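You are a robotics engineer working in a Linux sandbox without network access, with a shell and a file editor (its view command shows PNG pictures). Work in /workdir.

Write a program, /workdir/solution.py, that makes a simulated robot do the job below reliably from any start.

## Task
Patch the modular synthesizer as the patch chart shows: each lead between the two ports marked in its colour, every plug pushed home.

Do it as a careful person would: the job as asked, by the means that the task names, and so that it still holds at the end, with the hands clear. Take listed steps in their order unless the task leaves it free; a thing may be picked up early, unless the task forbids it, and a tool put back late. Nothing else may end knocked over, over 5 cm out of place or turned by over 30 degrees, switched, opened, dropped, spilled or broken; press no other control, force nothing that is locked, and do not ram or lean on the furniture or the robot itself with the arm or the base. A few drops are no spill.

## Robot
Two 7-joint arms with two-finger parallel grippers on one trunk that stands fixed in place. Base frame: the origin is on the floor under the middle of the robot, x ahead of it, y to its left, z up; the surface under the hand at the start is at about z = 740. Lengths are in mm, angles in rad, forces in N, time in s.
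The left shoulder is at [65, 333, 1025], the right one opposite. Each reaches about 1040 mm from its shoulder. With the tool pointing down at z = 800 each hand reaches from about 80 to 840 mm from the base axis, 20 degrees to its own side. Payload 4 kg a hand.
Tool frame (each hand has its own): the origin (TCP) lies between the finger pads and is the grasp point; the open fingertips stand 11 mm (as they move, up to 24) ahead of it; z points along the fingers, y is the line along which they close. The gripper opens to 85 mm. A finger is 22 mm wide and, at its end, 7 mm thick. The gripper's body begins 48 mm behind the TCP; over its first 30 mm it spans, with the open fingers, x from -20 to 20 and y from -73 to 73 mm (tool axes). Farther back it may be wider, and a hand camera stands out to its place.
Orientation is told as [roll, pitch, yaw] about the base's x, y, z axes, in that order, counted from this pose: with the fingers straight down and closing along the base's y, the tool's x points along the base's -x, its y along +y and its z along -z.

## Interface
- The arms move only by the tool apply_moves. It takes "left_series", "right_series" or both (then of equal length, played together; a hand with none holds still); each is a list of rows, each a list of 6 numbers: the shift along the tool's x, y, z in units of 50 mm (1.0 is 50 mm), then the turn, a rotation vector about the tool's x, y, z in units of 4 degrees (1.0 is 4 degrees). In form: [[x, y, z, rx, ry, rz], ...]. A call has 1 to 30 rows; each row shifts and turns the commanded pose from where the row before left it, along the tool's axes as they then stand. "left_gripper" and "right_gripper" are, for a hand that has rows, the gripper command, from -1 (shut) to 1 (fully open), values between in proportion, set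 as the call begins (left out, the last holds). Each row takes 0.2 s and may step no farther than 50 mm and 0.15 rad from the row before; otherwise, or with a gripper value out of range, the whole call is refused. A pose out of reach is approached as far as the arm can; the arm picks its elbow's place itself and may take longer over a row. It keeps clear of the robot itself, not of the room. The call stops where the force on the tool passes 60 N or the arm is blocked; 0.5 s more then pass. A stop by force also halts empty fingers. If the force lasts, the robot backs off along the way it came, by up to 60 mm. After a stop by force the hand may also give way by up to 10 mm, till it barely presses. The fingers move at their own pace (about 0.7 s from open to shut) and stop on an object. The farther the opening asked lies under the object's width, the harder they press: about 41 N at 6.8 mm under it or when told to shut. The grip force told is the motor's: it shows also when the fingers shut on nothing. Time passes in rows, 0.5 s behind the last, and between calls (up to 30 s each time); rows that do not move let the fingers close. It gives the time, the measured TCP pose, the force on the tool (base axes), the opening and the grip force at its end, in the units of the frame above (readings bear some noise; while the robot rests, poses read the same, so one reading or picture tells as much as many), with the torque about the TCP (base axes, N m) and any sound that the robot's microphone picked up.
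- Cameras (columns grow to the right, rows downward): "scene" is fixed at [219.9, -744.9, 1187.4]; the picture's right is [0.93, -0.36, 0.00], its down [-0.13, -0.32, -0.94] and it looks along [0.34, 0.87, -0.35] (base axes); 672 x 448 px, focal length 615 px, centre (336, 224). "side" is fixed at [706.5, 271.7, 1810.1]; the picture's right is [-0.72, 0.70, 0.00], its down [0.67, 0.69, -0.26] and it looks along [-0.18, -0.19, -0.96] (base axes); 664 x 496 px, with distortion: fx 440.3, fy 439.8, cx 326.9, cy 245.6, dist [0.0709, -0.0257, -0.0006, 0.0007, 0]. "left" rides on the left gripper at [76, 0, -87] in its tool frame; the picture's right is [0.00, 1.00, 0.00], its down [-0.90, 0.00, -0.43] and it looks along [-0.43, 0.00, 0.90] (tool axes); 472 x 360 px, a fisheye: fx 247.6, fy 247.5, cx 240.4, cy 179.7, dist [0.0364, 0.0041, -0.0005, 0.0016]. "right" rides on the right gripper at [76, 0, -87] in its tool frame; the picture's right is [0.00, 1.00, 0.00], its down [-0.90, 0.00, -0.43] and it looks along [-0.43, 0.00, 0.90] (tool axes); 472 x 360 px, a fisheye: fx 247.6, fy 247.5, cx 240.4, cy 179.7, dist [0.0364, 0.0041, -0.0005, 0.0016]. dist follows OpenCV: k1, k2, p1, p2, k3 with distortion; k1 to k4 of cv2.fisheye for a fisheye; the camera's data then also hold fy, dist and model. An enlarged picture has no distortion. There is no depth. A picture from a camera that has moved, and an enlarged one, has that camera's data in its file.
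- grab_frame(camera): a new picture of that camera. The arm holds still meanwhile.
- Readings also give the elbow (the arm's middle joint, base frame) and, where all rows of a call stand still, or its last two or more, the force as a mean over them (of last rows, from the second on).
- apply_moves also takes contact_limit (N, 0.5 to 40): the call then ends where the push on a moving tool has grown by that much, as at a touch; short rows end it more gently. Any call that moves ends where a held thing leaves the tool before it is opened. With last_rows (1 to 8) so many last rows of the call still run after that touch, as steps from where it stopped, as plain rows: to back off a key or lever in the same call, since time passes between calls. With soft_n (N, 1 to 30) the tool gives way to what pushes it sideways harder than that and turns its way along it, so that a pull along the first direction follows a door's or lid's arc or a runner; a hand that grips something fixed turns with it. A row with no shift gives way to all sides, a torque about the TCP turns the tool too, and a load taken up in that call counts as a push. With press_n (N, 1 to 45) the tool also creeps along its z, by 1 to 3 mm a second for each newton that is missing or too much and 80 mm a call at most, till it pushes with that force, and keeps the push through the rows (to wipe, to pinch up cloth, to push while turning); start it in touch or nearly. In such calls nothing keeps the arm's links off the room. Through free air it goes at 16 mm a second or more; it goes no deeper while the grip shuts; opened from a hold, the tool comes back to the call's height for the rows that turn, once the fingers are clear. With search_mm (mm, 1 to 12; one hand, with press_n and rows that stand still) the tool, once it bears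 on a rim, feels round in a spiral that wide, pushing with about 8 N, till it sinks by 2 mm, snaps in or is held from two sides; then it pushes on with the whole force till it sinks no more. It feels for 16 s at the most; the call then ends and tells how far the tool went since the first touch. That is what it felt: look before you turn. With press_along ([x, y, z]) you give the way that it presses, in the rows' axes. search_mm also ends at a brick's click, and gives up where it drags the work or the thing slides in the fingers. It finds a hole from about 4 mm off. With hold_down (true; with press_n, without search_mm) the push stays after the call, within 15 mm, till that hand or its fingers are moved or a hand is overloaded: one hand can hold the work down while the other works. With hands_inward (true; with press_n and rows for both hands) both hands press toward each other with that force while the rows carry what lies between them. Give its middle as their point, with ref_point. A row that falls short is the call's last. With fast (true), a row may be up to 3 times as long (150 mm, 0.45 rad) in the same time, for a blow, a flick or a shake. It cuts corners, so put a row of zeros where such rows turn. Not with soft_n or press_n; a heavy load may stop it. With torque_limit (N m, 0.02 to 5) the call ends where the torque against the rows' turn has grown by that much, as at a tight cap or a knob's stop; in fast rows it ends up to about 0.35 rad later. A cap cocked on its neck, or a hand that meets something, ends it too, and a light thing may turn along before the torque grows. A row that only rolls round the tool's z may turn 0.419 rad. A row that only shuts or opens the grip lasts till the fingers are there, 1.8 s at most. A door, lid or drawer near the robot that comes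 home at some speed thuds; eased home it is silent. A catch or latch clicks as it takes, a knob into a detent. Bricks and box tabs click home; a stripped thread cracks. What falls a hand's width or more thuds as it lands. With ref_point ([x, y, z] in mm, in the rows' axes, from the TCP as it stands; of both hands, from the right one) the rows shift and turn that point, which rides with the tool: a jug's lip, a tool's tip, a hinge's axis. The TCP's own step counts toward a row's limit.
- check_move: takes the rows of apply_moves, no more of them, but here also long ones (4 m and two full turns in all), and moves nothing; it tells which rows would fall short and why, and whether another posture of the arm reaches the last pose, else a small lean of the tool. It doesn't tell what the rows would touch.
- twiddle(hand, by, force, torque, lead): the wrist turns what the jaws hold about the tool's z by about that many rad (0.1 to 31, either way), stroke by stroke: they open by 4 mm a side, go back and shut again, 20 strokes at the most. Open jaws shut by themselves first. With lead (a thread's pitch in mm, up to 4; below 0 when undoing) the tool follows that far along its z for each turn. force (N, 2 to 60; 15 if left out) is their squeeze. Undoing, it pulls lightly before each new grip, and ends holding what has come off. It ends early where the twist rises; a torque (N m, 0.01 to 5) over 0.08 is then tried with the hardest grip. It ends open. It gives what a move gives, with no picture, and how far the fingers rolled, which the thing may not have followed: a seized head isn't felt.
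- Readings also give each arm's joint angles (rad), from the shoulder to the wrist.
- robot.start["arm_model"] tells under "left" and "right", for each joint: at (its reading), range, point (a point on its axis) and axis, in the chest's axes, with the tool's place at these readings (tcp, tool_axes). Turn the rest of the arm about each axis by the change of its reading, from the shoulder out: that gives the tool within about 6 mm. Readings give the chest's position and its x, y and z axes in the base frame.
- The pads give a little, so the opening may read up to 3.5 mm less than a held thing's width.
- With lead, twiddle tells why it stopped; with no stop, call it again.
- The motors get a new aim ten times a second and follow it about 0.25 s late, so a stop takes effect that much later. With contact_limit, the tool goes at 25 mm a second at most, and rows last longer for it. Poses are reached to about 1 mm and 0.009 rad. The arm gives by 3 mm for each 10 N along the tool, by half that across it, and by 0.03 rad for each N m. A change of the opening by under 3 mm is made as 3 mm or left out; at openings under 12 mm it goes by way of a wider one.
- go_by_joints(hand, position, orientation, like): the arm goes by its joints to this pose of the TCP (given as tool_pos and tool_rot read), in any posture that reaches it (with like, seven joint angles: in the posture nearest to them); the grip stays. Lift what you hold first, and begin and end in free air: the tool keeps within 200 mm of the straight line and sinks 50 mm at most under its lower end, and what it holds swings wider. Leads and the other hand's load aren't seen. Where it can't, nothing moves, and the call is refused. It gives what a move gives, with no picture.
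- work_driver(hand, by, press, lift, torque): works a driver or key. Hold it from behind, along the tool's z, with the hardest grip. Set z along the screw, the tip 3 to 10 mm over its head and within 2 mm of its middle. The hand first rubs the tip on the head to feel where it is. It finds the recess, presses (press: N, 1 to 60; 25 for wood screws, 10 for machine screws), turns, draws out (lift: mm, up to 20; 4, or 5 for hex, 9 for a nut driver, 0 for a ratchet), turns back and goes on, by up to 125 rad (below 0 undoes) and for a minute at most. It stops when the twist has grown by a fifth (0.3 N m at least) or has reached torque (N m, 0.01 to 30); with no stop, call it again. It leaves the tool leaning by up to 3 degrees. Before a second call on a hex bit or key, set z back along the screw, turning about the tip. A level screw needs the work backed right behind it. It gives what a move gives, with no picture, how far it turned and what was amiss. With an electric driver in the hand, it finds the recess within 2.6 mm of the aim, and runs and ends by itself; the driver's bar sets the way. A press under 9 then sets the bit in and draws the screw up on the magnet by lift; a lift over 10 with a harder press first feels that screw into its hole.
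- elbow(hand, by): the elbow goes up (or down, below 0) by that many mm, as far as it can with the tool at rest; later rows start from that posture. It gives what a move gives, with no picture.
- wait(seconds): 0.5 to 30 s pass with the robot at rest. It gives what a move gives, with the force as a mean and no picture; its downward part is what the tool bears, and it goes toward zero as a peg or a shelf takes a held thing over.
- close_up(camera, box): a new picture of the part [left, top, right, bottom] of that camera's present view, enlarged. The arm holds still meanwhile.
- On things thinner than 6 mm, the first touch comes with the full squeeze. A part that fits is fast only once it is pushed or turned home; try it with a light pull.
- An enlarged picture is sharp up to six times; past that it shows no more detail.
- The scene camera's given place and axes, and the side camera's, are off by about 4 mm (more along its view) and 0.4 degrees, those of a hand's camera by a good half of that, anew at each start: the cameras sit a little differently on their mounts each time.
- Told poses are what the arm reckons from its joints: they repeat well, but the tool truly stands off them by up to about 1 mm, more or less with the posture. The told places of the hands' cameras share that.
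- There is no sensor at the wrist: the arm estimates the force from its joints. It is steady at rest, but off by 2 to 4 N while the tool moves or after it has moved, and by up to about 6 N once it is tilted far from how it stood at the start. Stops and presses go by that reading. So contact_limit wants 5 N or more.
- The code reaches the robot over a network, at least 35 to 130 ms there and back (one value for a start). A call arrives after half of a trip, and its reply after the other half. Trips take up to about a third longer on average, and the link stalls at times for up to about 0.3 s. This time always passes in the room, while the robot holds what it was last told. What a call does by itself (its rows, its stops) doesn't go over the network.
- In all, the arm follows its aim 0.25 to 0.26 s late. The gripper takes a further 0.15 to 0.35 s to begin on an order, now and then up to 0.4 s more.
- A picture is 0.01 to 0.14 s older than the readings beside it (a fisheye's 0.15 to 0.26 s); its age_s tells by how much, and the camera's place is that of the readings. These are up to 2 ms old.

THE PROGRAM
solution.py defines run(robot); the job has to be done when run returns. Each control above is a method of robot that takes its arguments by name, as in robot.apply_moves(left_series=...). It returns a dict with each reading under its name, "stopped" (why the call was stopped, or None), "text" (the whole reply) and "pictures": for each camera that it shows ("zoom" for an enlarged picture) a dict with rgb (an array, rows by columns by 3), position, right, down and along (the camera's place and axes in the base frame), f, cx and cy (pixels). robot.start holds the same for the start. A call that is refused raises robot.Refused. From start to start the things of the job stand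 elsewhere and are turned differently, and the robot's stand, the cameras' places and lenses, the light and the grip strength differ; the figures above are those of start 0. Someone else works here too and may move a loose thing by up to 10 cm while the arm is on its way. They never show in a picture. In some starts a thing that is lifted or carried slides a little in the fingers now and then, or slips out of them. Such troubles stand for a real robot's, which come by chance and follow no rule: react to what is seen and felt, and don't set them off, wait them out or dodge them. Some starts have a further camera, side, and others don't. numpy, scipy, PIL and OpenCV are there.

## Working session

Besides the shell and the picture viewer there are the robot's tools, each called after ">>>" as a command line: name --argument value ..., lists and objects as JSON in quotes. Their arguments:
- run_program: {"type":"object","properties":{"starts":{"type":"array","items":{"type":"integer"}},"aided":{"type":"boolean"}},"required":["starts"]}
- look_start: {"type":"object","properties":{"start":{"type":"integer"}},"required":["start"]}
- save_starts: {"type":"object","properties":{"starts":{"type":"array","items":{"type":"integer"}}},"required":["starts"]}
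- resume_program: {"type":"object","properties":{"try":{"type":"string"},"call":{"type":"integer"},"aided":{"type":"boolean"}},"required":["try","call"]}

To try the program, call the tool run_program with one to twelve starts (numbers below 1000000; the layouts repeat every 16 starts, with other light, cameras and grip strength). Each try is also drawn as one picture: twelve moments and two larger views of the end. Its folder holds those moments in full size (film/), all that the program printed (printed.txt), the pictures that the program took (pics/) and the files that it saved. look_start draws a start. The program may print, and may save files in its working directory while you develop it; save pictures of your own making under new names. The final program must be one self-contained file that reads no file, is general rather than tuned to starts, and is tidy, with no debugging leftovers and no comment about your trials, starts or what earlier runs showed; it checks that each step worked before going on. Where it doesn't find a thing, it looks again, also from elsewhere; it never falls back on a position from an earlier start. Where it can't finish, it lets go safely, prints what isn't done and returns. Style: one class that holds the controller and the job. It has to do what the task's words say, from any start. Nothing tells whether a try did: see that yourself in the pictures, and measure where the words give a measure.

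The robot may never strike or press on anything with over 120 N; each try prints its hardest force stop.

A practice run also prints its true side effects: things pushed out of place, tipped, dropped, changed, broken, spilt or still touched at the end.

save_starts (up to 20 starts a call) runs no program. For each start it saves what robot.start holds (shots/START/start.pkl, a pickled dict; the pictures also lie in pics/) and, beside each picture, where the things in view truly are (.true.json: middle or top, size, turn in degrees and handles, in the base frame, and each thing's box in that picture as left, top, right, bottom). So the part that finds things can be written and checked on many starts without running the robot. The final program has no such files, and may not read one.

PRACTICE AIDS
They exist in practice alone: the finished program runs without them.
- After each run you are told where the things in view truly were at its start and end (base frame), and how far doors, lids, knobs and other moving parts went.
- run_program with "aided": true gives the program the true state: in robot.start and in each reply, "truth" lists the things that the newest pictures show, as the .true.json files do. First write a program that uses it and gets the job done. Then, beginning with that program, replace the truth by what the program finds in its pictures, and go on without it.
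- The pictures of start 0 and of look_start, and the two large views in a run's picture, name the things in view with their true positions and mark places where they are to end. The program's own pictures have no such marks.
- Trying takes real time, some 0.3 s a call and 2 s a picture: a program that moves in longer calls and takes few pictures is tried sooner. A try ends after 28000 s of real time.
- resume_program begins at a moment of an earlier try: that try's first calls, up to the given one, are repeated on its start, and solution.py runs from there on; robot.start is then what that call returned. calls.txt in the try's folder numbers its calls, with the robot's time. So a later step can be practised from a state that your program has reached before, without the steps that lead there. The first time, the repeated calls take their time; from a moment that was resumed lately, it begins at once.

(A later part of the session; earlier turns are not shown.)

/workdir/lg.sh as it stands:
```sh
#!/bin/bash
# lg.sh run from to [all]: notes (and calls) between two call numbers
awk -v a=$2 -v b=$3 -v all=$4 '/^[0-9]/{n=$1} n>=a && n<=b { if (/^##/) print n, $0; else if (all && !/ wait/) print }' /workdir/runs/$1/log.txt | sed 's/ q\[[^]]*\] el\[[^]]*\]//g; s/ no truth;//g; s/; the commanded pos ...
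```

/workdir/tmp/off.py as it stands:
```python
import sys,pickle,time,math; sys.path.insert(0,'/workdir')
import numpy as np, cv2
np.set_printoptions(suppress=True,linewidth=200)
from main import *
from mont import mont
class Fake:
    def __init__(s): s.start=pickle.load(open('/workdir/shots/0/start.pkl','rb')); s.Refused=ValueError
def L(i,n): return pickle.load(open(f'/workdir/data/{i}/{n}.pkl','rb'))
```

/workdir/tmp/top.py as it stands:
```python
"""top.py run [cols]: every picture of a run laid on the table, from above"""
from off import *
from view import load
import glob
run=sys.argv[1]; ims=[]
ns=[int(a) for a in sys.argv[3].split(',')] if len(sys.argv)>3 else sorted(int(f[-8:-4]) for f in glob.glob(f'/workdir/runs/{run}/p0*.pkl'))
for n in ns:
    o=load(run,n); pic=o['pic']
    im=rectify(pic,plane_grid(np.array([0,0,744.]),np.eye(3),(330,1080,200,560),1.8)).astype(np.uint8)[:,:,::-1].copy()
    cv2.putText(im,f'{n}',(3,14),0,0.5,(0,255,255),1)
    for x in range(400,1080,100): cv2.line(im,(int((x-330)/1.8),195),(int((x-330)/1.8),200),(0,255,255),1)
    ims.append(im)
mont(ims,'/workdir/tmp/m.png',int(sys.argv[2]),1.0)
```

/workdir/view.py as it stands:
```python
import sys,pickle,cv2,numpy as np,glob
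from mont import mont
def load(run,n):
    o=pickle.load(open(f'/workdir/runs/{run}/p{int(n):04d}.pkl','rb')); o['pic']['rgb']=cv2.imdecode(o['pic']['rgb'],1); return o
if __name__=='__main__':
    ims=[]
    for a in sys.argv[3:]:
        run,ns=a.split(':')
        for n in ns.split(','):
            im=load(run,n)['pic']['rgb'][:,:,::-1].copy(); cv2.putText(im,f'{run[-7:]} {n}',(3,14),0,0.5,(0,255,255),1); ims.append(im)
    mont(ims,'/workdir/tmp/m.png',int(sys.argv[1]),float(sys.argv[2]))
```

```bash
cd /workdir; sed -n 1120,1420p main.py; cat dev.py; cat mkres.py; cat mk.sh
```

```text
            raise RuntimeError(f"the {colour} plug does not hang still")
        axes = Rotation.align_vectors([truer], [axis])[0].as_matrix() @ axes
        self.way_out[hand] = [(place - axes @ (PLUG_IN_TOOL + 60 * UP), axes)]
        self.move(hand, place - axes @ PLUG_IN_TOOL, axes, step=12)
        self.take(hand, "upright", f"the dangling {colour} plug")
        self.way_out[hand].clear()
        self.glide({hand: (HANDOVER + [0, 55 * side, 40], level)})

    def faces_inward(self, hand):
        """Whether a hand stands as for a handover, and not as for the panel."""
        return self.pose(hand)[1][:, 1] @ pointing(-90 * SIDE[hand], 0)[:, 1] > 0.9 and self.pose(hand)[0][0] < 460

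    @staticmethod
    def gathered():
        """The poses of both hands between the handover place and the panel."""
        return {hand: (HANDOVER + [50, 75 * side, 90], pointing(-55 * side, SLOPE)) for hand, side in SIDE.items()}

    def let_dangle(self, hand):
        """Lower this hand's end of the lead under the other hand and let it go, to take its plug anew."""
        side, holder = SIDE[hand], OTHER[hand]
        place, axes = self.presenting(holder)
        if not self.faces_inward(holder):
            self.glide(self.gathered())
        self.move_together({holder: (place - 70 * UP, axes),
                            hand: (HANDOVER + [0, 125 * side, 150], pointing(-90 * side, 50))}, step=30)
        self.move_together({holder: (place, axes),
                            hand: (HANDOVER + [0, 28 * side, 16 + self.behind[hand]], pointing(-90 * side, 28))}, step=30)
        self.grip(hand, 40)
        self.move(hand, HANDOVER + [0, 105 * side, 25], pointing(-90 * side, SLOPE), step=25)
        self.call("wait", seconds=1.5)

    # -------------------------------------------------------------- plugging

    def register(self, hand, jack):
        """Measure the panel anew with this hand's camera, which also shows whether it has been moved."""
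        near = np.array([place for place in JACKS.values() if abs(place[0] - JACKS[jack][0]) < 150])
        picture = self.zoom(hand, self.on_panel(np.vstack([near + [-22, -18, 0], near + [22, 25, 0]])))
        panel = self.match_panel(picture, self.panel, 14)
        if not panel:
            rough = self.spot_panel(self.look(hand))
            panel = rough and self.match_panel(self.zoom(hand, self.on_panel(self.corners(FIELD), rough)), rough, 14)
        if not panel:
            return None
        shift = np.linalg.norm(self.on_panel(JACKS[jack], panel) - self.on_panel(JACKS[jack]))
        self.panel = panel
        return shift

    def line_up(self, hand, jack):
        """Bring a hand before a jack, with the other one beside it if it holds the other plug; gives the side."""
        side, other = SIDE[hand], OTHER[hand]
        leading = bool(self.hold[other])
        if not leading:
            self.park(other)
        elif self.faces_inward(hand) and self.faces_inward(other):
            self.move_together(self.gathered(), step=30)
        for higher in (0, 0, 35, 70, 0):
            azimuth = self.best_approach(self.approaches(hand, jack, leading), jack, set(self.seated) - {jack})[1]
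            targets = {hand: self.at_jack(jack, azimuth, 70, 75 + higher)}
            if leading:
                bearing = self.panel_yaw() + azimuth
                targets[other] = (targets[hand][0] + 165 * heading(bearing - 72 * side),
                                  pointing(bearing + 35 * side, SLOPE))
            if self.points_down(hand):
                self.glide({hand: self.wayside(hand, targets[hand][0])})
            self.glide(targets)
            shift = self.register(hand, jack)
            if shift is not None and shift < 12:
                self.glide({hand: self.at_jack(jack, azimuth, 30, 40)})
                self.way_out[hand] = [self.at_jack(jack, azimuth, 30, 40)]
                return azimuth
        raise RuntimeError("the panel could not be made out")

    def held_ahead(self, hand, colour):
        """How far the held plug stands ahead of its usual place, from the rim of its barrel against the light panel."""
        place, axes = self.pose(hand)
        ahead, rim = unit(axes[:, 2] * [1, 1, 0]), place + axes @ (0.4 * PLUG_IN_TOOL + 0.6 * PIN_IN_TOOL)
        offsets, bearings = np.arange(-12, 12.1, 0.25), np.radians(np.linspace(-45, 45, 10))
        arc = rim + BARREL_RADIUS * (np.outer(np.sin(bearings), axes[:, 1]) - np.outer(np.cos(bearings), ahead))
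        picture = self.zoom(hand, around(rim, 25))
        likeness = self.colour_map(picture, colour, rim)
        paleness = np.log(cv2.GaussianBlur(picture["rgb"].astype(np.float32), (0, 0), 1.2).min(2) + 20)

        def on_arc(image, farther):
            return sample(image, project(picture, arc + (offsets[:, None, None] + farther) * ahead))

        scores = (np.median(on_arc(paleness, -0.7) - on_arc(paleness, 0.7), axis=1)
                  * np.minimum(1, 2 * on_arc(likeness, 7).mean(1)) * (1 - on_arc(likeness, -2).mean(1)))
        return offsets[scores.argmax()] if scores.max() > 0.35 else 0.0

    def press(self, hand, rows, force, **options):
        """Push the held plug down while the rows run; tells whether it snapped home."""
        down = self.pose(hand)[1].T @ -UP
        return "snap" in self.call("apply_moves", **{hand + "_series": rows}, press_n=force, press_along=down.tolist(),
                                   **options)["text"]

    def release(self, hand):
        """Push a seated plug down once more, and let go while still bearing on it, so that it is not drawn up."""
        down = self.pose(hand)[1].T @ -UP
        for force in (24, 10):
            shift = GIVE * down * (force - self.state[hand + "_wrist_force"][2])
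            self.play({hand: [[*(shift / 200), 0, 0, 0]] * 4})
        self.grip(hand, 20)

    def rock(self, hand, angle, force):
        """Push a plug that binds in its jack while rocking it about its pin; tells whether it snapped home."""
        phase = np.linspace(0, 2 * math.pi, 25)[:, None]
        level = np.cross([0, 1, 0], unit(PIN_IN_TOOL - PLUG_IN_TOOL))
        turns = np.diff(angle * (np.sin(phase) * [0, 1, 0] + 0.4 * np.sin(2 * phase) * level), axis=0) / 4
        rows = np.pad(turns, ((3, 2), (3, 0))).tolist()
        return self.press(hand, rows, force, ref_point=PIN_IN_TOOL.tolist())

    def seat(self, hand, jack, colour, azimuth):
        """Feel the held plug into its jack and push it home, leant a little against the way that the wrist gives."""
        self.move(hand, *self.at_jack(jack, azimuth, 0, 40), step=15)
        ahead = self.held_ahead(hand, colour)
        place, axes = self.at_jack(jack, azimuth, ahead, PIN + 8)
        leant = turn(np.cross(UP, axes[:, 2]), 1.5) @ axes
        self.way_out[hand].append((place + 6 * UP, axes))
        self.move(hand, place + (axes - leant) @ PIN_IN_TOOL, leant, step=15)
        if self.press(hand, [[0.0] * 6] * 5, 30, search_mm=8 if self.failures else 5):
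            return True
        in_jack = self.pose(hand)[0][2] < place[2] - PIN
        return in_jack and (self.rock(hand, 4, 22) or self.rock(hand, 8, 30))

    def standing(self, picture, jack, colour):
        """How well a plug of this colour fits a picture if it stands in this jack, how far it is short of home,
        and how much of its colour shows there."""
        rises = np.arange(-3.0, PIN, 0.5)
        places = self.on_panel(JACKS[jack] + (SEATED + rises[:, None]) * UP)
        likeness = self.colour_map(picture, colour, places[0])
        scores = self.plug_scores([(picture, likeness)], places, np.tile(-UP, (len(rises), 1)))
        return scores.max(), rises[scores.argmax()], sample(likeness, project(picture, places - 6 * UP)).mean()

    def judge(self, jack, fits):
        """Note a plug that is out of its jack or short of home, by how it fits several pictures."""
        scores, rises, colours = np.array(fits).T
        if scores.max() < 0.3 and np.median(colours) < 0.36:
            del self.seated[jack]
        elif scores.max() > 0.55 and rises[scores > 0.45].min() > 4:
            self.proud[jack] = rises[scores.argmax()]

    def plug_in(self, hand, jack, colour):
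        """Push the plug that a hand holds upright home in a jack, let go, and see that it stands there."""
        azimuth = self.line_up(hand, jack)
        if not self.seat(hand, jack, colour, azimuth):
            if self.failures:
                self.hold[hand] = "askew"
            raise RuntimeError(f"the {colour} plug did not go home")
        self.way_out[hand].pop()
        self.release(hand)
        self.seated[jack] = colour
        # If the plug slid up in the fingers, they may have met the panel before it was home: take it anew and push.
        if self.pose(hand)[0][2] < self.at_jack(jack, azimuth)[0][2] - 3.5:
            for up in (16, 1):
                self.move(hand, *self.at_jack(jack, azimuth, 0, up), step=8)
            self.take(hand, "upright", f"the {colour} plug in the jack")
            self.release(hand)
        self.back_out(hand)
        fits = []
        for back, up in ((70, 75), (45, 110), (90, 50)):
            self.glide({hand: self.at_jack(jack, azimuth, back, up)})
            fits.append(self.standing(self.zoom(hand, around(self.on_panel(JACKS[jack] + 20 * UP), [30, 30, 25])), jack, colour))
            if fits[-1][0] > 0.4 and fits[-1][1] < 3:
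                return
        self.judge(jack, fits)
        if jack not in self.seated or jack in self.proud:
            raise RuntimeError(f"the {colour} plug does not stand home in its jack")

    def unplug(self, jack):
        """Take a plug out of its jack with a free hand."""
        taken = set(self.seated) - {jack}
        hand = min((each for each in SIDE if not self.hold[each]),
                   key=lambda each: self.best_approach(self.approaches(each, jack, False), jack, taken)[0])
        azimuth = self.line_up(hand, jack)
        self.grip(hand, 24)
        self.move(hand, *self.at_jack(jack, azimuth, 0, self.proud.pop(jack, 0.0)), step=10)
        self.take(hand, "upright", f"the {self.seated[jack]} plug in the jack")
        del self.seated[jack]
        self.move(hand, *self.at_jack(jack, azimuth, 0, PIN + 10), step=5)
        self.back_out(hand)

    def inspect(self):
        """Look over the patched panel from several sides, and judge every plug."""
        fits = {jack: [] for jack in self.seated}
        for hand in SIDE:
            self.park(hand)
        for hand, x, y, azimuth, slope in (("right", -140, -120, 42, 46), ("right", -70, -180, 70, 46),
                                           ("left", -130, 110, -42, 48), ("left", -70, 130, -65, 58)):
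            self.park(OTHER[hand])
            self.glide({hand: (self.panel[0] + [x, y, 170], pointing(azimuth, slope))})
            picture = self.zoom(hand, self.on_panel(np.vstack([self.corners(FIELD), self.corners(FIELD) + 30 * UP])))
            self.panel = self.match_panel(picture, self.panel, 14) or self.panel
            for jack, colour in self.seated.items():
                fits[jack].append(self.standing(picture, jack, colour))
        for jack in fits:
            self.judge(jack, fits[jack])

    # ------------------------------------------------------------------- job

    def is_patched(self, pair):
        return all(jack in self.seated and jack not in self.proud for jack in pair)

    def next_step(self, colour, pair):
        """Do what the state of this lead calls for."""
        for hand in SIDE:
            self.back_out(hand)
        if self.state["left_elbow"][1] > self.wall - 130:
            self.swing("left", *self.pose("left"), same_wrist=True)
        holding = [hand for hand in SIDE if self.hold[hand]]
        unready = [hand for hold in ("across", "askew") for hand in holding if self.hold[hand] == hold]
        jacks = [jack for jack in pair if jack not in self.seated]
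        proud = [jack for jack in pair if jack in self.proud]
        if proud:
            self.unplug(proud[0])
        elif len(holding) == len(jacks) and not unready:
            self.plug_in(holding[0], jacks[0], colour)
        elif len(jacks) == 1:
            self.unplug(*set(pair) - set(jacks))
        elif len(holding) == 2:
            self.let_dangle(unready[0])
        elif holding and self.failures < 4:
            self.take_dangling(OTHER[holding[0]], colour)
        elif holding:
            self.lay_down(holding[0], colour)
        else:
            self.pick_up(colour)

    def let_go(self, colour, pair):
        """Set down whatever the hands hold of a lead that could not be patched."""
        for hand in SIDE:
            self.back_out(hand)
        if all(self.hold.values()):
            self.let_dangle("left")
        for hand in [hand for hand in SIDE if self.hold[hand]]:
            seated = [jack for jack in pair if jack in self.seated]
            if seated:
                front = self.on_panel([JACKS[seated[0]][0] - 40 * SIDE[hand], CASE[2] - 50, 0])
                self.glide({hand: (front + 70 * UP, self.pose(hand)[1])})
                self.way_out[hand] = [self.pose(hand)]
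                self.move(hand, front, step=15)
                self.grip(hand, 30)
            else:
                self.lay_down(hand, colour)

    def attempt(self, step, *arguments):
        """Do a step; tells whether it went through, and prints why not."""
        try:
            step(*arguments)
        except (RuntimeError, self.robot.Refused) as trouble:
            print(f"Trouble: {trouble}.")
            return False
        return True

    def patch(self, colour, pair):
        """Put one lead between its two jacks, trying again after each step that goes wrong."""
        self.failures = 0
        for _ in range(32):
            if self.is_patched(pair) or self.failures > 5:
                break
            self.failures = 0 if self.attempt(self.next_step, colour, pair) else self.failures + 1
        if not any(self.attempt(self.let_go, colour, pair) for _ in range(2)):
            for hand in SIDE:
                self.attempt(self.grip, hand, 30)

    def survey(self):
        """Find the panel, read the chart and sight the leads."""
        self.find_panel()
        self.chart = self.read_chart()
        self.look_for(list(self.chart))

    def work(self):
        self.attempt(self.unfold)
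        any(self.attempt(self.survey) for _ in range(3))
        if not self.chart:
            print("Not done: no lead is patched.")
            return
        order = undone = self.plan_order(self.chart)
        for _ in range(3):
            for colour in undone:
                self.patch(colour, self.chart[colour])
            self.attempt(self.inspect)
            undone = [colour for colour in order if not self.is_patched(self.chart[colour])]
            if not undone:
                break
        for hand in SIDE:
            self.attempt(self.park, hand)
        print(f"Not done, these leads are not patched: {', '.join(undone)}." if undone else "All leads are patched.")


def run(robot):
    Patcher(robot).work()


# ---- dev harness
import pickle, time as _time, traceback
np.set_printoptions(suppress=True, linewidth=200, precision=1)
ONLY = None
FORCE = {}
SAVE = True
CAP = 10
DROP = 0
class Logged:
    def __init__(s, robot): s.r = robot; s.start = robot.start; s.Refused = robot.Refused; s.n = 0; s.log = open('log.txt', 'w'); s.truth = None; s.last = robot.start
    def __getattr__(s, name):
        def f(**k):
            s.n += 1
            try: o = getattr(s.r, name)(**k)
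            except s.Refused as e: s.log.write(f"{s.n} REFUSED {name} {e} {k if name != 'apply_moves' else ''}\n"); raise
            if o.get('truth'): s.truth = o['truth']
            if name in ('grab_frame', 'close_up'):
                s.log.write(f"{s.n} {name} {k}\n")
            else:
                s.last = o
                t = f"{s.n} t{o['time_s']:.0f} {name[:5]}"
                for h in SIDE:
                    if h + '_series' in k or k.get('hand') == h:
                        q = np.array(o[h + '_joint angles']); r = np.array(s.start['arm_model'][h]['range']); m = np.minimum(q - r[:, 0], r[:, 1] - q)
                        t += f" |{h[0]} n{len(k.get(h + '_series', []))} {np.round(o[h + '_tool_pos'], 1)} w{o[h + '_width']} F{np.round(o[h + '_wrist_force'])} q{np.round(q, 1)} el{np.round(o[h + '_elbow'])}" + (f" MARGIN j{m.argmin() + 1} {m.min():.2f}" if m.min() < 0.15 else '')
                ex = [l for l in o['text'].split('\n') if l and not l.startswith(('left', 'right', 'chest', 'time_s'))]
                s.log.write(t + ' ' + ' / '.join(ex) + '\n')
            s.log.flush()
            return o
        return f
def note(P, *a):
    t = ' '.join(str(x) for x in a); P.robot.log.write('## ' + t + '\n'); P.robot.log.flush()
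def tplugs(P, colour):
    return [(np.array(t['centre']), t.get('tilt')) for t in P.robot.truth or [] if t['name'] == colour + ' plug']
def near(P, colour, place):
    T = tplugs(P, colour)
    if not T: return 'no truth'
    c, tilt = min(T, key=lambda t: np.linalg.norm(t[0] - place)); return f'err {place - c} tilt {tilt}'
class Dev(Patcher):
    dice = None
    def call(s, control, **k):
        if s.dice is None: s.dice = np.random.default_rng(int(abs(np.sum(s.state['left_tool_pos']) * 1000 + np.sum(s.state['right_tool_pos']) * 77)))
        for h in SIDE:
            if DROP and s.hold[h] and (k.get('hand') == h or h + '_series' in k) and not {'press_n', 'contact_limit'} & set(k) and s.pose(h)[0][2] > 835 and s.dice.random() < DROP:
                note(s, 'DROP', h, s.hold, [f.name for f in traceback.extract_stack()[-8:-1] if f.name not in ('noted', 'attempt', 'next_step')])
                for g in (-0.6, -1): s.robot.apply_moves(**{h + '_series': [[0.0] * 6] * 4, h + '_gripper': g})
                break
        return super().call(control, **k)
    def look(s, hand, pixels=None, margin=10):
        p = super().look(hand, pixels, margin)
        if SAVE: pickle.dump({'pic': {**p, 'rgb': cv2.imencode('.png', p['rgb'])[1]}, 'pose': s.pose(hand), 'panel': s.panel, 'truth': s.robot.truth, 'hand': hand}, open(f'p{s.robot.n:04d}.pkl', 'wb'))
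        return p
    def calibrate(s, hand):
        r = super().calibrate(hand); note(s, 'calib', hand, r, s.camera_shift[hand]); return r
    def find_panel(s):
        super().find_panel(); note(s, 'panel', s.panel[0], round(s.panel_yaw(), 1), np.degrees(s.panel[1][:2, 2]))
        if SAVE: np.save('map.npy', s.panel_map)
    def plan_order(s, chart):
        r = super().plan_order(chart); note(s, 'order', r, chart); return [c for c in r if not ONLY or c in ONLY]
    def lying_plugs(s, picture, colour, middle, reach, least):
        r = super().lying_plugs(picture, colour, middle, reach, least)
        if r: note(s, 'lying', colour, reach, *[f'{a:.2f} {b} {near(s, colour, b + 1.5 * c)};' for a, b, c in r])
        return r
    def choose_grasp(s, hand, colour, middle, close):
        t = _time.time(); g = super().choose_grasp(hand, colour, middle, close)
        note(s, 'grasp', f"c{g.cost:.1f} {'NO ' if g.barred else ''}behind {g.behind} {g.place[:2]} lean{np.degrees(g.pose[1][2, :2]).round()}"); return g
    def held_ahead(s, hand, colour):
        r = super().held_ahead(hand, colour); p, a = s.pose(hand); T = tplugs(s, colour); n = p + a @ PLUG_IN_TOOL
        note(s, 'ahead', colour, r, *[f'true {(c - n) @ unit(a[:, 2] * [1, 1, 0]):.1f} dz {(c - n)[2]:.1f} tilt {t}' for c, t in T if np.linalg.norm(c - n) < 20]); return r
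    def touch_down(s, hand, ease):
        r = super().touch_down(hand, ease); note(s, 'touch', round(r, 1)); return r
    def find_wall(s, picture):
        super().find_wall(picture); note(s, 'wall', s.wall, s.wall - s.panel[0][1], 'card', s.card[0])
    def dangling_plug(s, hand, colour):
        r = super().dangling_plug(hand, colour); note(s, 'dangling', r[0], 'lean', np.degrees(r[1][:2]), round(s.plug_scores(r[2], r[0][None], r[1][None])[0], 2), near(s, colour, r[0] + 1.5 * r[1])); return r
    def register(s, hand, jack):
        r = super().register(hand, jack); note(s, 'register', hand, jack, r and round(r, 1), s.on_panel(JACKS[jack]), np.degrees(s.panel[1][:2, 2])); return r
    def line_up(s, hand, jack):
        r = super().line_up(hand, jack); note(s, 'azimuth', r); return r
    def standing(s, picture, jack, colour):
        r = super().standing(picture, jack, colour); note(s, 'standing', jack, colour, round(r[0], 2), r[1], round(float(r[2]), 2)); return r
    def seat(s, hand, jack, colour, azimuth):
        s.aim = s.at_jack(jack, azimuth); return super().seat(hand, jack, colour, azimuth)
    def press(s, hand, rows, force, **k):
        r = super().press(hand, rows, force, **k); note(s, 'press', force, 'rock' if 'ref_point' in k else 'search', r, 'off', s.pose(hand)[0] - s.aim[0]); return r
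    def next_step(s, colour, pair):
        note(s, 'STEP', colour, s.hold); s.colour = colour; super().next_step(colour, pair)
    troubles = 0
    def attempt(s, step, *a):
        def noted(*a):
            try: step(*a)
            except (RuntimeError, s.robot.Refused) as e: note(s, 'TROUBLE', e); s.troubles += 1; raise
        if s.troubles > CAP: raise SystemError('too many troubles')
        return super().attempt(noted, *a)
def run(robot):
    P = Dev(Logged(robot)); t = _time.time()
    try: P.work()
    except Exception: traceback.print_exc(file=P.robot.log); traceback.print_exc()
    print('seated', len(P.seated), 'sim', P.state['time_s'], 'real', round(_time.time() - t))
"""usage: mkres.py run call "['black']" ["extra python, P is the controller"]: solution.py that goes on from that call."""
import sys,re,pickle,base64,zlib,glob,numpy as np
sys.path.insert(0,'/workdir/tmp')
from off import *
from view import load
run,call,todo=sys.argv[1],int(sys.argv[2]),eval(sys.argv[3]); extra=sys.argv[4] if len(sys.argv)>4 else ''
log=open(f'runs/{run}/log.txt').read(); ns=sorted(int(f[-8:-4]) for f in glob.glob(f'runs/{run}/p0*.pkl'))
P=Patcher(Fake()); first=[n for n in ns if load(run,n)['panel']][0]; P.panel=load(run,first)['panel']; P.table=P.panel[0][2]-PANEL_HEIGHT
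views=[(pic,q) for n in ns if n<26 for pic in [load(run,n)['pic']] if pic.get('model')!='fisheye' for q,v in P.chart_diagrams(pic) if P.chart_marks(v)]
P.find_card(views)
chart=eval(re.search(r'## order \[.*?\] (\{.*\})',log)[1])
shift={h:np.array(v.split(),float).tolist() for h,v in re.findall(r'## calib (\w+) True \[(.*?)\]',log)}
panel=load(run,[n for n in ns if n<=call][-1])['panel']
st=dict(panel=[a.tolist() for a in panel],card=[a.tolist() for a in P.card],table=float(P.table),wall=float(re.search(r'## wall ([\d.]+)',log)[1]),chart=chart,shift=shift,
        map=base64.b64encode(zlib.compress((np.load(f'runs/{run}/map.npy')*500).astype(np.uint8).tobytes())).decode(),shape=np.load(f'runs/{run}/map.npy').shape)
open('solution.py','w').write(open('main.py').read()+open('dev.py').read()+f'''
ST={st!r}
def run(robot):
    import base64, zlib
    robot.start['pictures'] = {{h: robot.grab_frame(camera=h)['pictures'][h] for h in SIDE}}
    P = Dev(Logged(robot)); t = _time.time(); todo = {todo!r}
    P.panel = tuple(map(np.array, ST['panel'])); P.card = tuple(map(np.array, ST['card'])); P.table = ST['table']; P.wall = ST['wall']; P.chart = ST['chart']
    P.camera_shift = {{h: np.array(v) for h, v in ST['shift'].items()}}
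    P.panel_map = np.frombuffer(zlib.decompress(base64.b64decode(ST['map'])), np.uint8).reshape(ST['shape']).astype(np.float32) / 500
    P.seated = {{j: c for c, p in P.chart.items() if c not in todo for j in p}}
    try:
{chr(10).join("        "+l for l in (extra or "for c in todo: P.patch(c, P.chart[c])").split(chr(10)))}
    except Exception: traceback.print_exc(file=P.robot.log); traceback.print_exc()
    print('seated', len(P.seated), 'sim', P.state['time_s'], 'real', round(_time.time() - t))
''')
#!/bin/bash
# usage: mk.sh [python list for ONLY]
cd /workdir; cat main.py dev.py > solution.py
[ -n "$1" ] && sed -i "s/^ONLY = None/ONLY = $1/" solution.py
python3 -m py_compile solution.py
```

```bash
cd /workdir; python3 mkres.py 039_start6022 548 "['black']" && python3 -m py_compile solution.py && echo ok
```

```text
ok
```

>>> resume_program --try "039_start6022" --call 548

```text
start 6022: the program ran to its end; ended at 1268 s after 115 calls; force stops 0; side effects: none; picture: runs/041_start6022/film.png
truly, at the start (base frame, mm): red lead middle [518.0, 298.0, 742.0]; red plug middle [501.0, 204.0, 744.0], turned 38.0 degrees; red plug middle [541.0, 205.0, 744.0], turned 146.0 degrees; yellow lead middle [555.0, -198.0, 742.0]; yellow plug middle [561.0, -102.0, 744.0], turned 142.0 degrees; yellow plug middle [600.0, -113.0, 744.0], turned 16.0 degrees; blue lead middle [646.0, 425.0, 742.0]; blue plug middle [614.0, 334.0, 744.0], turned 29.0 degrees; blue plug middle [654.0, 329.0, 744.0], turned 137.0 degrees; green lead middle [527.0, -108.0, 742.0]; green plug middle [520.0, -12.0, 744.0], turned 154.0 degrees; green plug middle [560.0, -17.0, 744.0], turned 27.0 degrees; orange lead middle [755.0, 304.0, 742.0]; orange plug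 middle [776.0, 226.0, 744.0], turned 25.0 degrees; orange plug middle [816.0, 229.0, 744.0], turned 159.0 degrees; purple lead middle [814.0, -223.0, 742.0]
truly, at the end (base frame, mm): red lead middle [716.0, 203.0, 876.0]; red plug middle [681.0, 224.0, 801.0], turned -154.0 degrees; red plug middle [682.0, 176.0, 801.0], turned 166.0 degrees; yellow lead middle [688.0, 181.0, 884.0]; yellow plug middle [648.0, 224.0, 801.0], turned -18.0 degrees; yellow plug middle [683.0, 128.0, 801.0], turned 42.0 degrees; blue lead middle [691.0, 135.0, 883.0]; blue plug middle [649.0, 176.0, 801.0], turned -141.0 degrees; blue plug middle [684.0, 80.0, 801.0], turned 170.0 degrees; green lead middle [685.0, 80.0, 875.0]; green plug middle [652.0, 32.0, 800.0], turned -21.0 degrees; green plug middle [650.0, 128.0, 801.0], turned 6.0 degrees; orange lead middle [633.0, 73.0, 848.0]; orange plug middle [685.0, 32.0, 801.0], turned -102.0 degrees; orange plug middle [618.0, 79.0, 801.0], turned -148.0 degrees; purple lead middle [692.0, 40.0, 832.0]
Trouble: the black lead by the wall was missed.
seated 14 sim 1268.1 real 231
```

```bash
cd /workdir; ./lg.sh 041_start6022 1 70 all | cut -c1-260; cd tmp; python3 top.py 041_start6022 2
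```

```text
1 t1023 go_by |l n0 [ 449.3  318.  1070.1] w19.7 F[ 1. -0.  1.] 
2 t1025 go_by |l n0 [ 629.2  368.7 1019. ] w19.7 F[ 0. -3. -0.] 
3 grab_frame 'left'}
3 wall 497.25615313581943 393.0 card [917.   78.5 883.2]
3 lying black 290 0.64 [683.9 477.1 745.4]
4 close_up 'left'
4 lying black 60 0.60 [698.4 476.5 745.4] 0.55 [683.1 477.1 745.4]
5 t1031 go_by |l n0 [ 683.3  371.7 1030.4] w19.7 F[-0. -3.  2.] 
6 close_up 'left'
6 lying black 100 0.61 [681.5 478.2 745.4]
6 grasp c159.0 NO behind 0.0 [681.5 478.2] lean[-16. -19.]
7 t1037 go_by |l n0 [ 750.2  367.1 1020.7] w19.7 F[-0. -1. -0.] 
8 close_up 'left'
9 t1042 go_by |l n0 [ 736.   372.4 1029.7] w19.7 F[ 2. -2. -1.] 
10 t1044 apply |l n7 [736.4 426.8 851.9] w0.0 F[ 2. -2. -0.] 
11 t1046 apply |l n7 [736.  457.3 790. ] w0.0 F[-1. -2.  0.] 
12 t1051 apply |l n23 [735.8 481.6 789.4] w0.0 F[ 2. -3.  0.] stopped in row 21 (left hand): the force on the tool changed by as much as was asked; th
13 t1052 apply |l n7 [735.7 481.6 789.5] w0.0 F[ 2. -3.  0.] stopped in row 5 (left hand): the force on the tool changed by as much as was asked; the 
14 t1053 apply |l n2 [735.8 479.2 789. ] w0.0 F[-0. -0. -0.] 
15 t1055 apply |l n4 [735.4 479.5 772.9] w0.0 F[-0.  0. -0.] 
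16 t1058 apply |l n17 [735.5 479.1 762.5] w0.0 F[ 2. -0.  3.] stopped in row 11 (left hand): the force on the tool changed by as much as was asked; th
17 t1059 apply |l n10 [735.5 479.  762.5] w0.0 F[ 1. -1.  2.] stopped in row 4 (left hand): the force on the tool changed by as much as was asked; the
18 t1060 apply |l n2 [735.6 479.1 763.4] w0.0 F[ 0. -1.  1.] 
18 touch -2.0
19 t1063 apply |l n11 [735.7 434.1 763.4] w0.0 F[-1. -0. -1.] 
20 t1065 apply |l n9 [735.7 409.7 765. ] w0.0 F[1. 2. 2.] 
21 t1083 go_by |l n0 [735.6 404.2 764.2] w0.0 F[-1.  0.  3.] 
22 t1084 apply |l n2 [735.9 403.6 762.6] w41.6 F[ 1. -3.  5.] 
23 t1084 apply |l n1 [735.9 403.6 762.6] w41.6 F[ 1. -3.  4.] 
24 t1086 apply |l n4 [747.6 384.  762.6] w42.1 F[-1. -0.  3.] 
25 t1087 apply |l n1 [748.1 384.8 764.4] w5.7 F[ 1. -1.  6.] 
26 t1089 apply |l n1 [748.1 384.5 764.3] w42.1 F[ 0. -2.  1.] 
26 TROUBLE the black lead by the wall was missed
26 STEP black {-, -}
27 t1091 apply |l n7 [740.4 377.2 808.1] w42.1 F[ 1. -2.  1.] 
28 t1108 go_by |l n0 [736.1 376.8 830.6] w42.1 F[ 1. -2.  0.] 
29 t1111 apply |l n12 [ 735.2  372.7 1030.9] w42.1 F[ 0. -2.  2.] 
30 t1117 go_by |l n0 [ 449.3  317.6 1070. ] w42.1 F[ 0. -0.  1.] 
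31 t1119 go_by |l n0 [ 629.8  367.4 1019.6] w42.1 F[-0. -2.  2.] 
32 grab_frame 'left'}
32 wall 498.25615313581943 394.0 card [917.   78.5 883.2]
32 lying black 290 0.75 [699.2 427.4 745.4] 0.52 [908.9 300.7 745.4]
33 close_up 'left'
33 lying black 60 0.64 [697.5 427.5 745.4]
34 close_up 'left'
34 lying black 60 0.64 [904.1 309.5 745.4]
35 t1133 go_by |l n0 [ 697.5  372.9 1029.8] w42.1 F[ 1. -3. -1.] 
36 close_up 'left'
36 lying black 100 0.72 [697.7 427.6 745.4]
36 grasp c1.5 behind 0.0 [697.7 427.6] lean[ 8. -8.]
37 t1135 apply |l n6 [685.1 407.1 864.5] w18.1 F[ 1. -0.  1.] 
38 close_up 'left'
38 lying black 20 0.47 [702.5 428.2 745.4]
38 grasp c11.4 behind 0.0 [702.5 428.2] lean[ 8. -8.]
39 t1137 apply |l n4 [700.2 424.5 816. ] w18.1 F[-1. -3. -0.] 
40 t1139 apply |l n9 [700.2 424.  780.3] w18.1 F[1. 0. 1.] 
41 t1140 apply |l n1 [701.1 424.  776.9] w18.1 F[-1.  1.  1.] 
42 t1142 apply |l n17 [701.6 424.  767.5] w18.1 F[ 1. -1.  2.] stopped in row 10 (left hand): the force on the tool changed by as much as was asked; t
43 t1144 apply |l n10 [701.6 423.8 767.5] w18.1 F[ 2. -1.  2.] stopped in row 4 (left hand): the force on the tool changed by as much as was asked; th
44 t1145 apply |l n2 [700.7 424.4 767.6] w18.1 F[ 2. -2.  1.] 
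44 touch -0.6
45 t1146 apply |l n1 [701.2 424.4 767.7] w8.9 F[ 2. -1.  0.] 
46 t1148 apply |l n8 [699.9 424.  826.2] w8.9 F[ 0. -2. -3.] 
47 t1152 apply |l n16 [ 694.2  373.1 1164.5] w8.9 F[ 0. -3.  1.] 
48 REFUSED go_by_joints it found no way there; nothing moved {'hand': 'left', 'position': [420.0, 318.25615313581943, 1165.0], 'orientation': [0.0, 0.
49 t1155 go_by |l n0 [ 419.2  317.9 1165.5] w8.9 F[-1. -1.  0.] 
49 STEP black {'across', -}
50 t1170 go_by |l n0 [ 400.2   85.4 1164.9] w8.9 F[-1. -2.  0.] 
51 t1173 go_by |r n0 [ 399.6 -145.1  934.9] w19.7 F[-1. -4.  3.] 
52 t1174 apply |r n4 [ 355.2 -102.7  869.7] w39.7 F[-1. -1.  3.] 
53 close_up 'right'
54 t1176 apply |r n4 [ 445.3 -103.1  870.7] w39.7 F[-2. -1.  2.] 
55 close_up 'right'
55 dangling [392.4   9.8 852.8] lean [-5.5 -1.2] 0.89 no truth
56 t1178 go_by |r n0 [396.  -33.9 894.7] w39.7 F[-2. -2.  2.] 
57 close_up 'right'
58 t1179 apply |r n6 [394.   -3.2 869.9] w39.7 F[-1. -2.  2.] 
59 t1181 apply |r n1 [394.   -3.1 870. ] w8.9 F[-1. -2.  2.] 
60 t1182 go_by |r n0 [400.3 -54.5 904.8] w8.9 F[-2. -0.  3.] 
60 STEP black {'across', 'upright'}
61 t1184 apply |l n8 [ 400.7  124.  1015.1] w8.9 F[ 0. -3.  4.] |r n8 [ 399.4  -58.3 1005.5] w8.9 F[-2. -2.  2.] 
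62 t1186 apply |l n9 [399.7  29.6 880.4] w8.9 F[-0. -2.  4.] |r n9 [ 400.1  -58.  1074.4] w8.9 F[-2. -1.  1.] 
63 t1188 apply |l n1 [400.5  28.9 880.7] w40.0 F[-0. -2.  5.] 
64 t1189 apply |l n5 [399.7 104.7 890.4] w40.0 F[ 1. -1.  3.] 
65 STEP black {-, 'upright'}
66 t1192 apply |l n3 [355.  103.6 869.7] w40.0 F[ 3. -1.  2.] 
67 close_up 'left'
68 t1194 apply |l n4 [444.7 102.3 869.7] w40.0 F[ 2. -1. -1.] 
69 close_up 'left'
69 dangling [387.4   3.1 868.3] lean [ 1.2 -1.7] 0.89 no truth
70 t1196 go_by |l n0 [386.6  49.5 907.6] w40.0 F[ 1. -0.  1.] 
```

View /workdir/tmp/m.png

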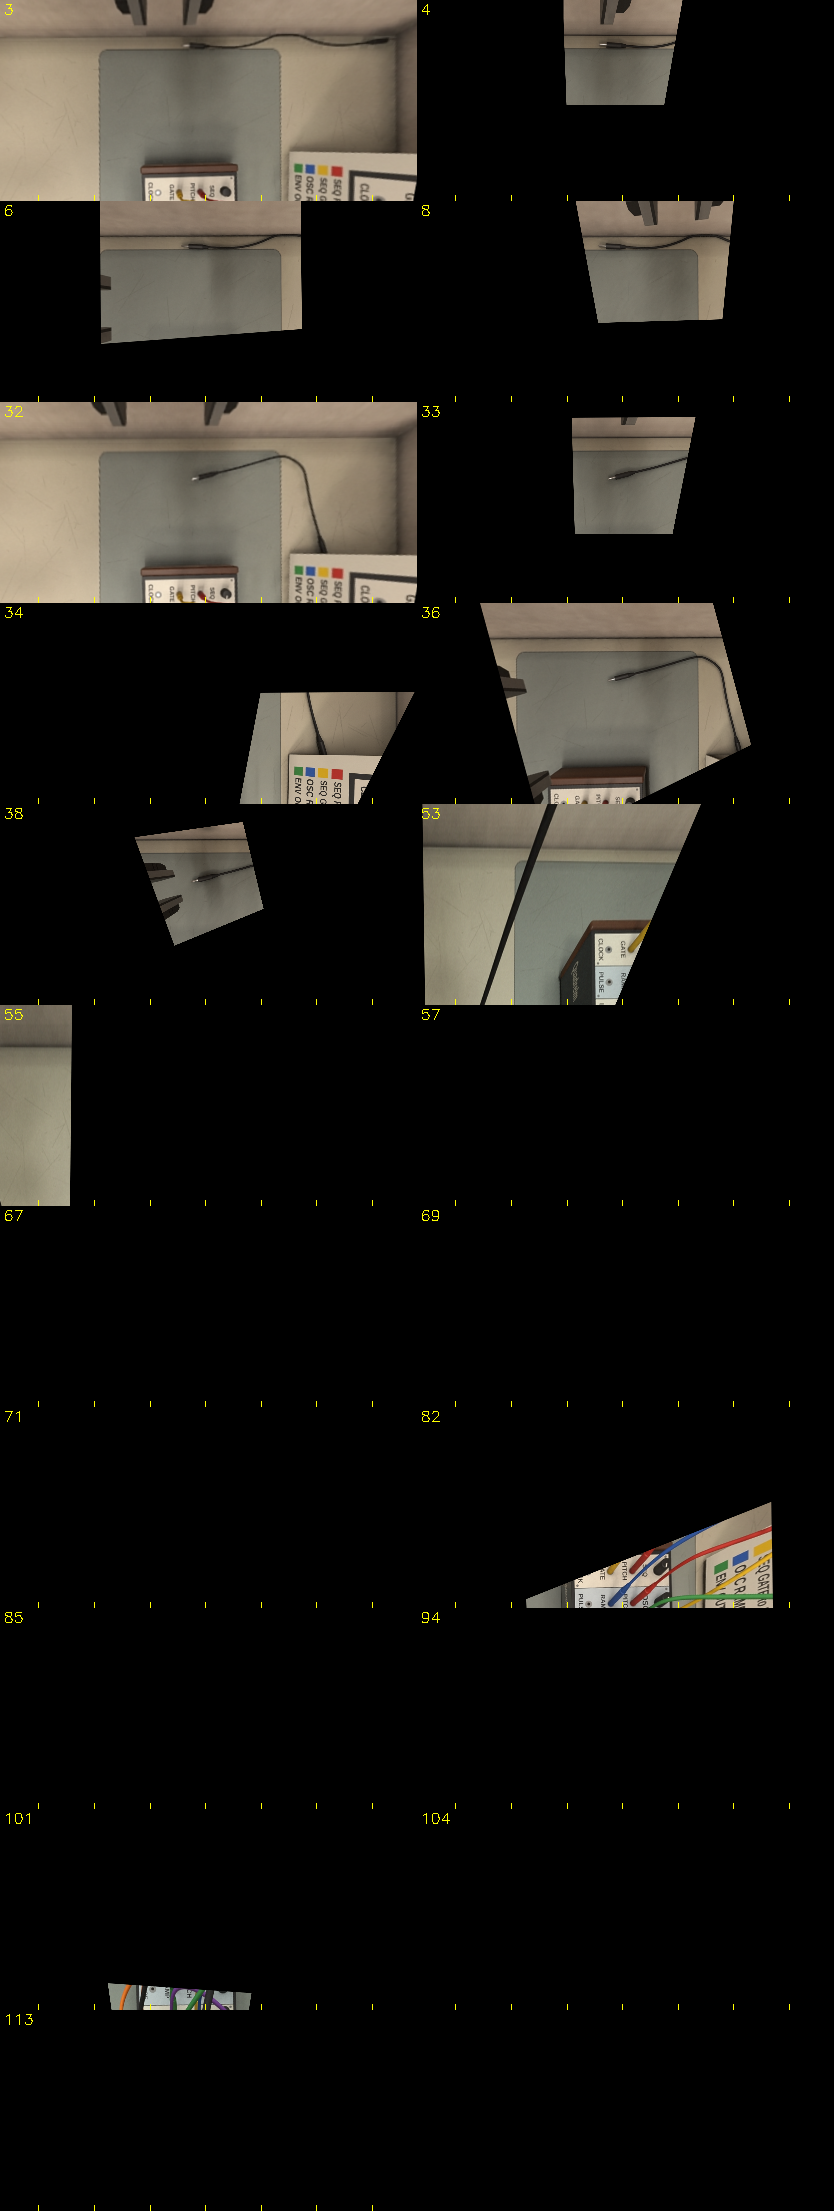

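```bash
cd /workdir; grep -E "^(7|9|10|11|18|19|20|21|22|24|25|27|28|29|30|47|49|50) " runs/041_start6022/log.txt | cut -c1-330; python3 - <<E
import pickle
s=pickle.load(open('/workdir/shots/0/start.pkl','rb')) if __import__('os').path.exists('/workdir/shots/0/start.pkl') else None
print(s['arm_model']['left']['range'])
E
```

```text
7 t1037 go_by |l n0 [ 750.2  367.1 1020.7] w19.7 F[-0. -1. -0.] q[ 0.1  0.9  0.6  0.6  2.7 -1.5 -1.4] el[ 391.  302. 1283.] 
9 t1042 go_by |l n0 [ 736.   372.4 1029.7] w19.7 F[ 2. -2. -1.] q[ 0.1  0.9  0.6  0.6  2.6 -1.6 -2.9] el[ 389.  304. 1285.] MARGIN j7 0.14 
10 t1044 apply |l n7 [736.4 426.8 851.9] w0.0 F[ 2. -2. -0.] q[ 0.5  1.3  1.3  0.8  2.5 -1.4 -2.9] el[ 434.  159. 1114.] 
11 t1046 apply |l n7 [736.  457.3 790. ] w0.0 F[-1. -2.  0.] q[ 0.4  1.4  1.3  0.8  2.5 -1.3 -2.9] el[ 445.  168. 1079.] 
18 t1060 apply |l n2 [735.6 479.1 763.4] w0.0 F[ 0. -1.  1.] q[ 0.4  1.5  1.3  0.8  2.4 -1.2 -2.9] el[ 451.  177. 1062.] 
19 t1063 apply |l n11 [735.7 434.1 763.4] w0.0 F[-1. -0. -1.] q[ 0.5  1.5  1.3  0.8  2.4 -1.3 -2.9] el[ 441.  155. 1061.] MARGIN j7 0.13 
20 t1065 apply |l n9 [735.7 409.7 765. ] w0.0 F[1. 2. 2.] q[ 0.3  1.5  1.7  0.8  1.7 -1.6 -3.1] el[ 467.  223. 1042.] MARGIN j7 -0.01 
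21 t1083 go_by |l n0 [735.6 404.2 764.2] w0.0 F[-1.  0.  3.] q[ 0.1  1.2  0.5  0.8  2.6 -1.2  2.9] el[ 452.  315. 1177.] MARGIN j7 0.13 
22 t1084 apply |l n2 [735.9 403.6 762.6] w41.6 F[ 1. -3.  5.] q[ 0.   1.2  0.5  0.8  2.6 -1.2  2.9] el[ 453.  317. 1175.] MARGIN j7 0.13 
24 t1086 apply |l n4 [747.6 384.  762.6] w42.1 F[-1. -0.  3.] q[ 0.1  1.2  0.5  0.7  2.6 -1.3  2.9] el[ 457.  310. 1163.] 
25 t1087 apply |l n1 [748.1 384.8 764.4] w5.7 F[ 1. -1.  6.] q[ 0.1  1.2  0.5  0.7  2.6 -1.3  2.9] el[ 457.  310. 1164.] 
27 t1091 apply |l n7 [740.4 377.2 808.1] w42.1 F[ 1. -2.  1.] q[-0.   1.1  0.1  0.7  3.1 -1.3  3.1] el[ 440.  351. 1205.] MARGIN j5 -0.01 
28 t1108 go_by |l n0 [736.1 376.8 830.6] w42.1 F[ 1. -2.  0.] q[ 0.1  1.1  0.6  0.7  2.6 -1.4 -2.9] el[ 440.  297. 1202.] 
29 t1111 apply |l n12 [ 735.2  372.7 1030.9] w42.1 F[ 0. -2.  2.] q[ 0.1  0.9  0.8  0.6  2.5 -1.6 -2.9] el[ 393.  290. 1279.] 
30 t1117 go_by |l n0 [ 449.3  317.6 1070. ] w42.1 F[ 0. -0.  1.] q[ 0.8  0.3  1.2  1.6  2.7 -1.5 -1.3] el[ 158.  239. 1424.] 
47 t1152 apply |l n16 [ 694.2  373.1 1164.5] w8.9 F[ 0. -3.  1.] q[ 0.   0.7  0.3  0.5  2.9 -1.7  3. ] el[ 329.  332. 1348.] MARGIN j7 0.02 
49 t1155 go_by |l n0 [ 419.2  317.9 1165.5] w8.9 F[-1. -1.  0.] q[ 0.7  0.1  0.7  1.4  3.1 -1.7  3. ] el[ 107.  303. 1442.] MARGIN j5 -0.01 
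50 t1170 go_by |l n0 [ 400.2   85.4 1164.9] w8.9 F[-1. -2.  0.] q[ 1.3  0.3  1.   1.2  2.8 -1.8 -1.9] el[ 111.  192. 1419.] 
[[-3.05433, 3.05433], [-2.19911, 2.19911], [-3.05433, 3.05433], [0.03491, 2.53073], [-3.05433, 3.05433], [-2.04204, 2.04204], [-3.05433, 3.05433]]
```

```bash
cd /workdir; cat > tmp/wrap.py <<'E'
import re,glob,sys,numpy as np
for d in sorted(sum((glob.glob(f'/workdir/runs/{p}_*') for p in sys.argv[1:]),[])):
    last={}
    try: L=open(d+'/log.txt').read().split('\n')
    except Exception: continue
    for l in L:
        for h,pos,q in re.findall(r'\|(\w) n\d+ \[(.*?)\] .*? q\[(.*?)\]',l):
            pos=np.array(pos.split(),float); q=np.array(q.split(),float)
            if h in last and 'go_by' in l:
                dq=abs(q-last[h][1]).max()
                if dq>1.5 and np.linalg.norm(pos-last[h][0])<120 and min(pos[2],last[h][0][2])<1000: print(d[-13:],l[:110],'dq',round(dq,1),last[h][0])
            last[h]=(pos,q)
E
python3 tmp/wrap.py 035 036 037 038 039 041 | cut -c1-200 | head -50
```

```text
035_start4001 173 t312 go_by |l n0 [ 450.1  322.2 1070.1] w19.6 F[-0.  0. -1.] q[ 0.8  0.3  1.3  1.6  2.7 -1.5 -1.2] el[ 163 dq 1.5 [519.2 283.3 981.2]
035_start4004 171 t328 go_by |l n0 [ 450.3  320.1 1070.1] w19.5 F[ 1. -0. -0.] q[ 0.8  0.3  1.3  1.6  2.7 -1.5 -1.3] el[ 160 dq 1.5 [511.8 273.6 982.5]
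035_start4006 172 t316 go_by |l n0 [ 449.9  314.5 1069.9] w19.5 F[ 0. -2. -1.] q[ 0.8  0.3  1.3  1.6  2.7 -1.5 -1.3] el[ 160 dq 1.5 [508.3 276.  983.4]
037_start4006 317 t857 go_by |l n0 [ 450.   316.8 1070. ] w20.5 F[-0. -1. -2.] q[ 0.8  0.3  1.3  1.6  2.7 -1.5 -1.3] el[ 162 dq 1.5 [508.6 277.  982.3]
037_start4006 563 t1347 go_by |l n0 [415.5  59.9 946.9] w29.4 F[ 0.  1. -0.] q[ 0.7  0.4  0.7  2.4  1.4 -1.  -0.6] el[ 181.  dq 1.7 [410.3  23.5 929.6]
037_start4013 539 t1081 go_by |r n0 [687.4  41.4 862.7] w19.6 F[-1.  2. -0.] q[ 0.7  0.8  0.3  1.7 -2.5  0.5  2.5] el[ 311.  dq 4.8 [695.5  46.5 852.7]
038_start5009 180 t320 go_by |l n0 [ 449.6  321.  1070.3] w19.5 F[ 0. -0.  0.] q[ 0.8  0.3  1.3  1.6  2.7 -1.5 -1.2] el[ 160 dq 1.5 [519.9 282.7 982.4]
038_start5012 180 t339 go_by |l n0 [ 449.7  318.5 1070.2] w19.6 F[-1.  0.  0.] q[ 0.8  0.3  1.3  1.6  2.7 -1.5 -1.3] el[ 161 dq 1.5 [510.5 272.  982.1]
038_start5014 178 t340 go_by |l n0 [ 449.7  317.7 1069.9] w19.6 F[-0.  1. -2.] q[ 0.8  0.3  1.3  1.6  2.7 -1.5 -1.3] el[ 160 dq 1.5 [508.5 277.4 982.5]
039_start6004 185 t346 go_by |l n0 [ 450.   317.  1069.9] w19.6 F[ 0. -1. -1.] q[ 0.8  0.3  1.3  1.6  2.7 -1.5 -1.2] el[ 162 dq 1.5 [511.2 271.8 982.6]
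039_start6004 485 t998 go_by |r n0 [ 674.8 -134.1  859.6] w19.6 F[ 0. -1. -1.] q[ 0.4  0.9  0.6  1.2  2.3 -1.2 -2.6] el[ 367 dq 5.7 [ 679.9 -110.8  957.9]
039_start6006 178 t334 go_by |l n0 [ 449.9  319.1 1069.8] w19.5 F[-0.  1. -1.] q[ 0.8  0.3  1.3  1.6  2.7 -1.5 -1.2] el[ 161 dq 1.5 [507.8 278.2 981.7]
039_start6022 185 t333 go_by |l n0 [ 450.   318.8 1070.5] w20.0 F[-1. -2.  0.] q[ 0.8  0.3  1.3  1.6  2.7 -1.5 -1.3] el[ 162 dq 1.5 [508.  277.5 984.5]
041_start6022 21 t1083 go_by |l n0 [735.6 404.2 764.2] w0.0 F[-1.  0.  3.] q[ 0.1  1.2  0.5  0.8  2.6 -1.2  2.9] el[ 452.  3 dq 6.0 [735.7 409.7 765. ]
041_start6022 28 t1108 go_by |l n0 [736.1 376.8 830.6] w42.1 F[ 1. -2.  0.] q[ 0.1  1.1  0.6  0.7  2.6 -1.4 -2.9] el[ 440.   dq 6.0 [740.4 377.2 808.1]
```

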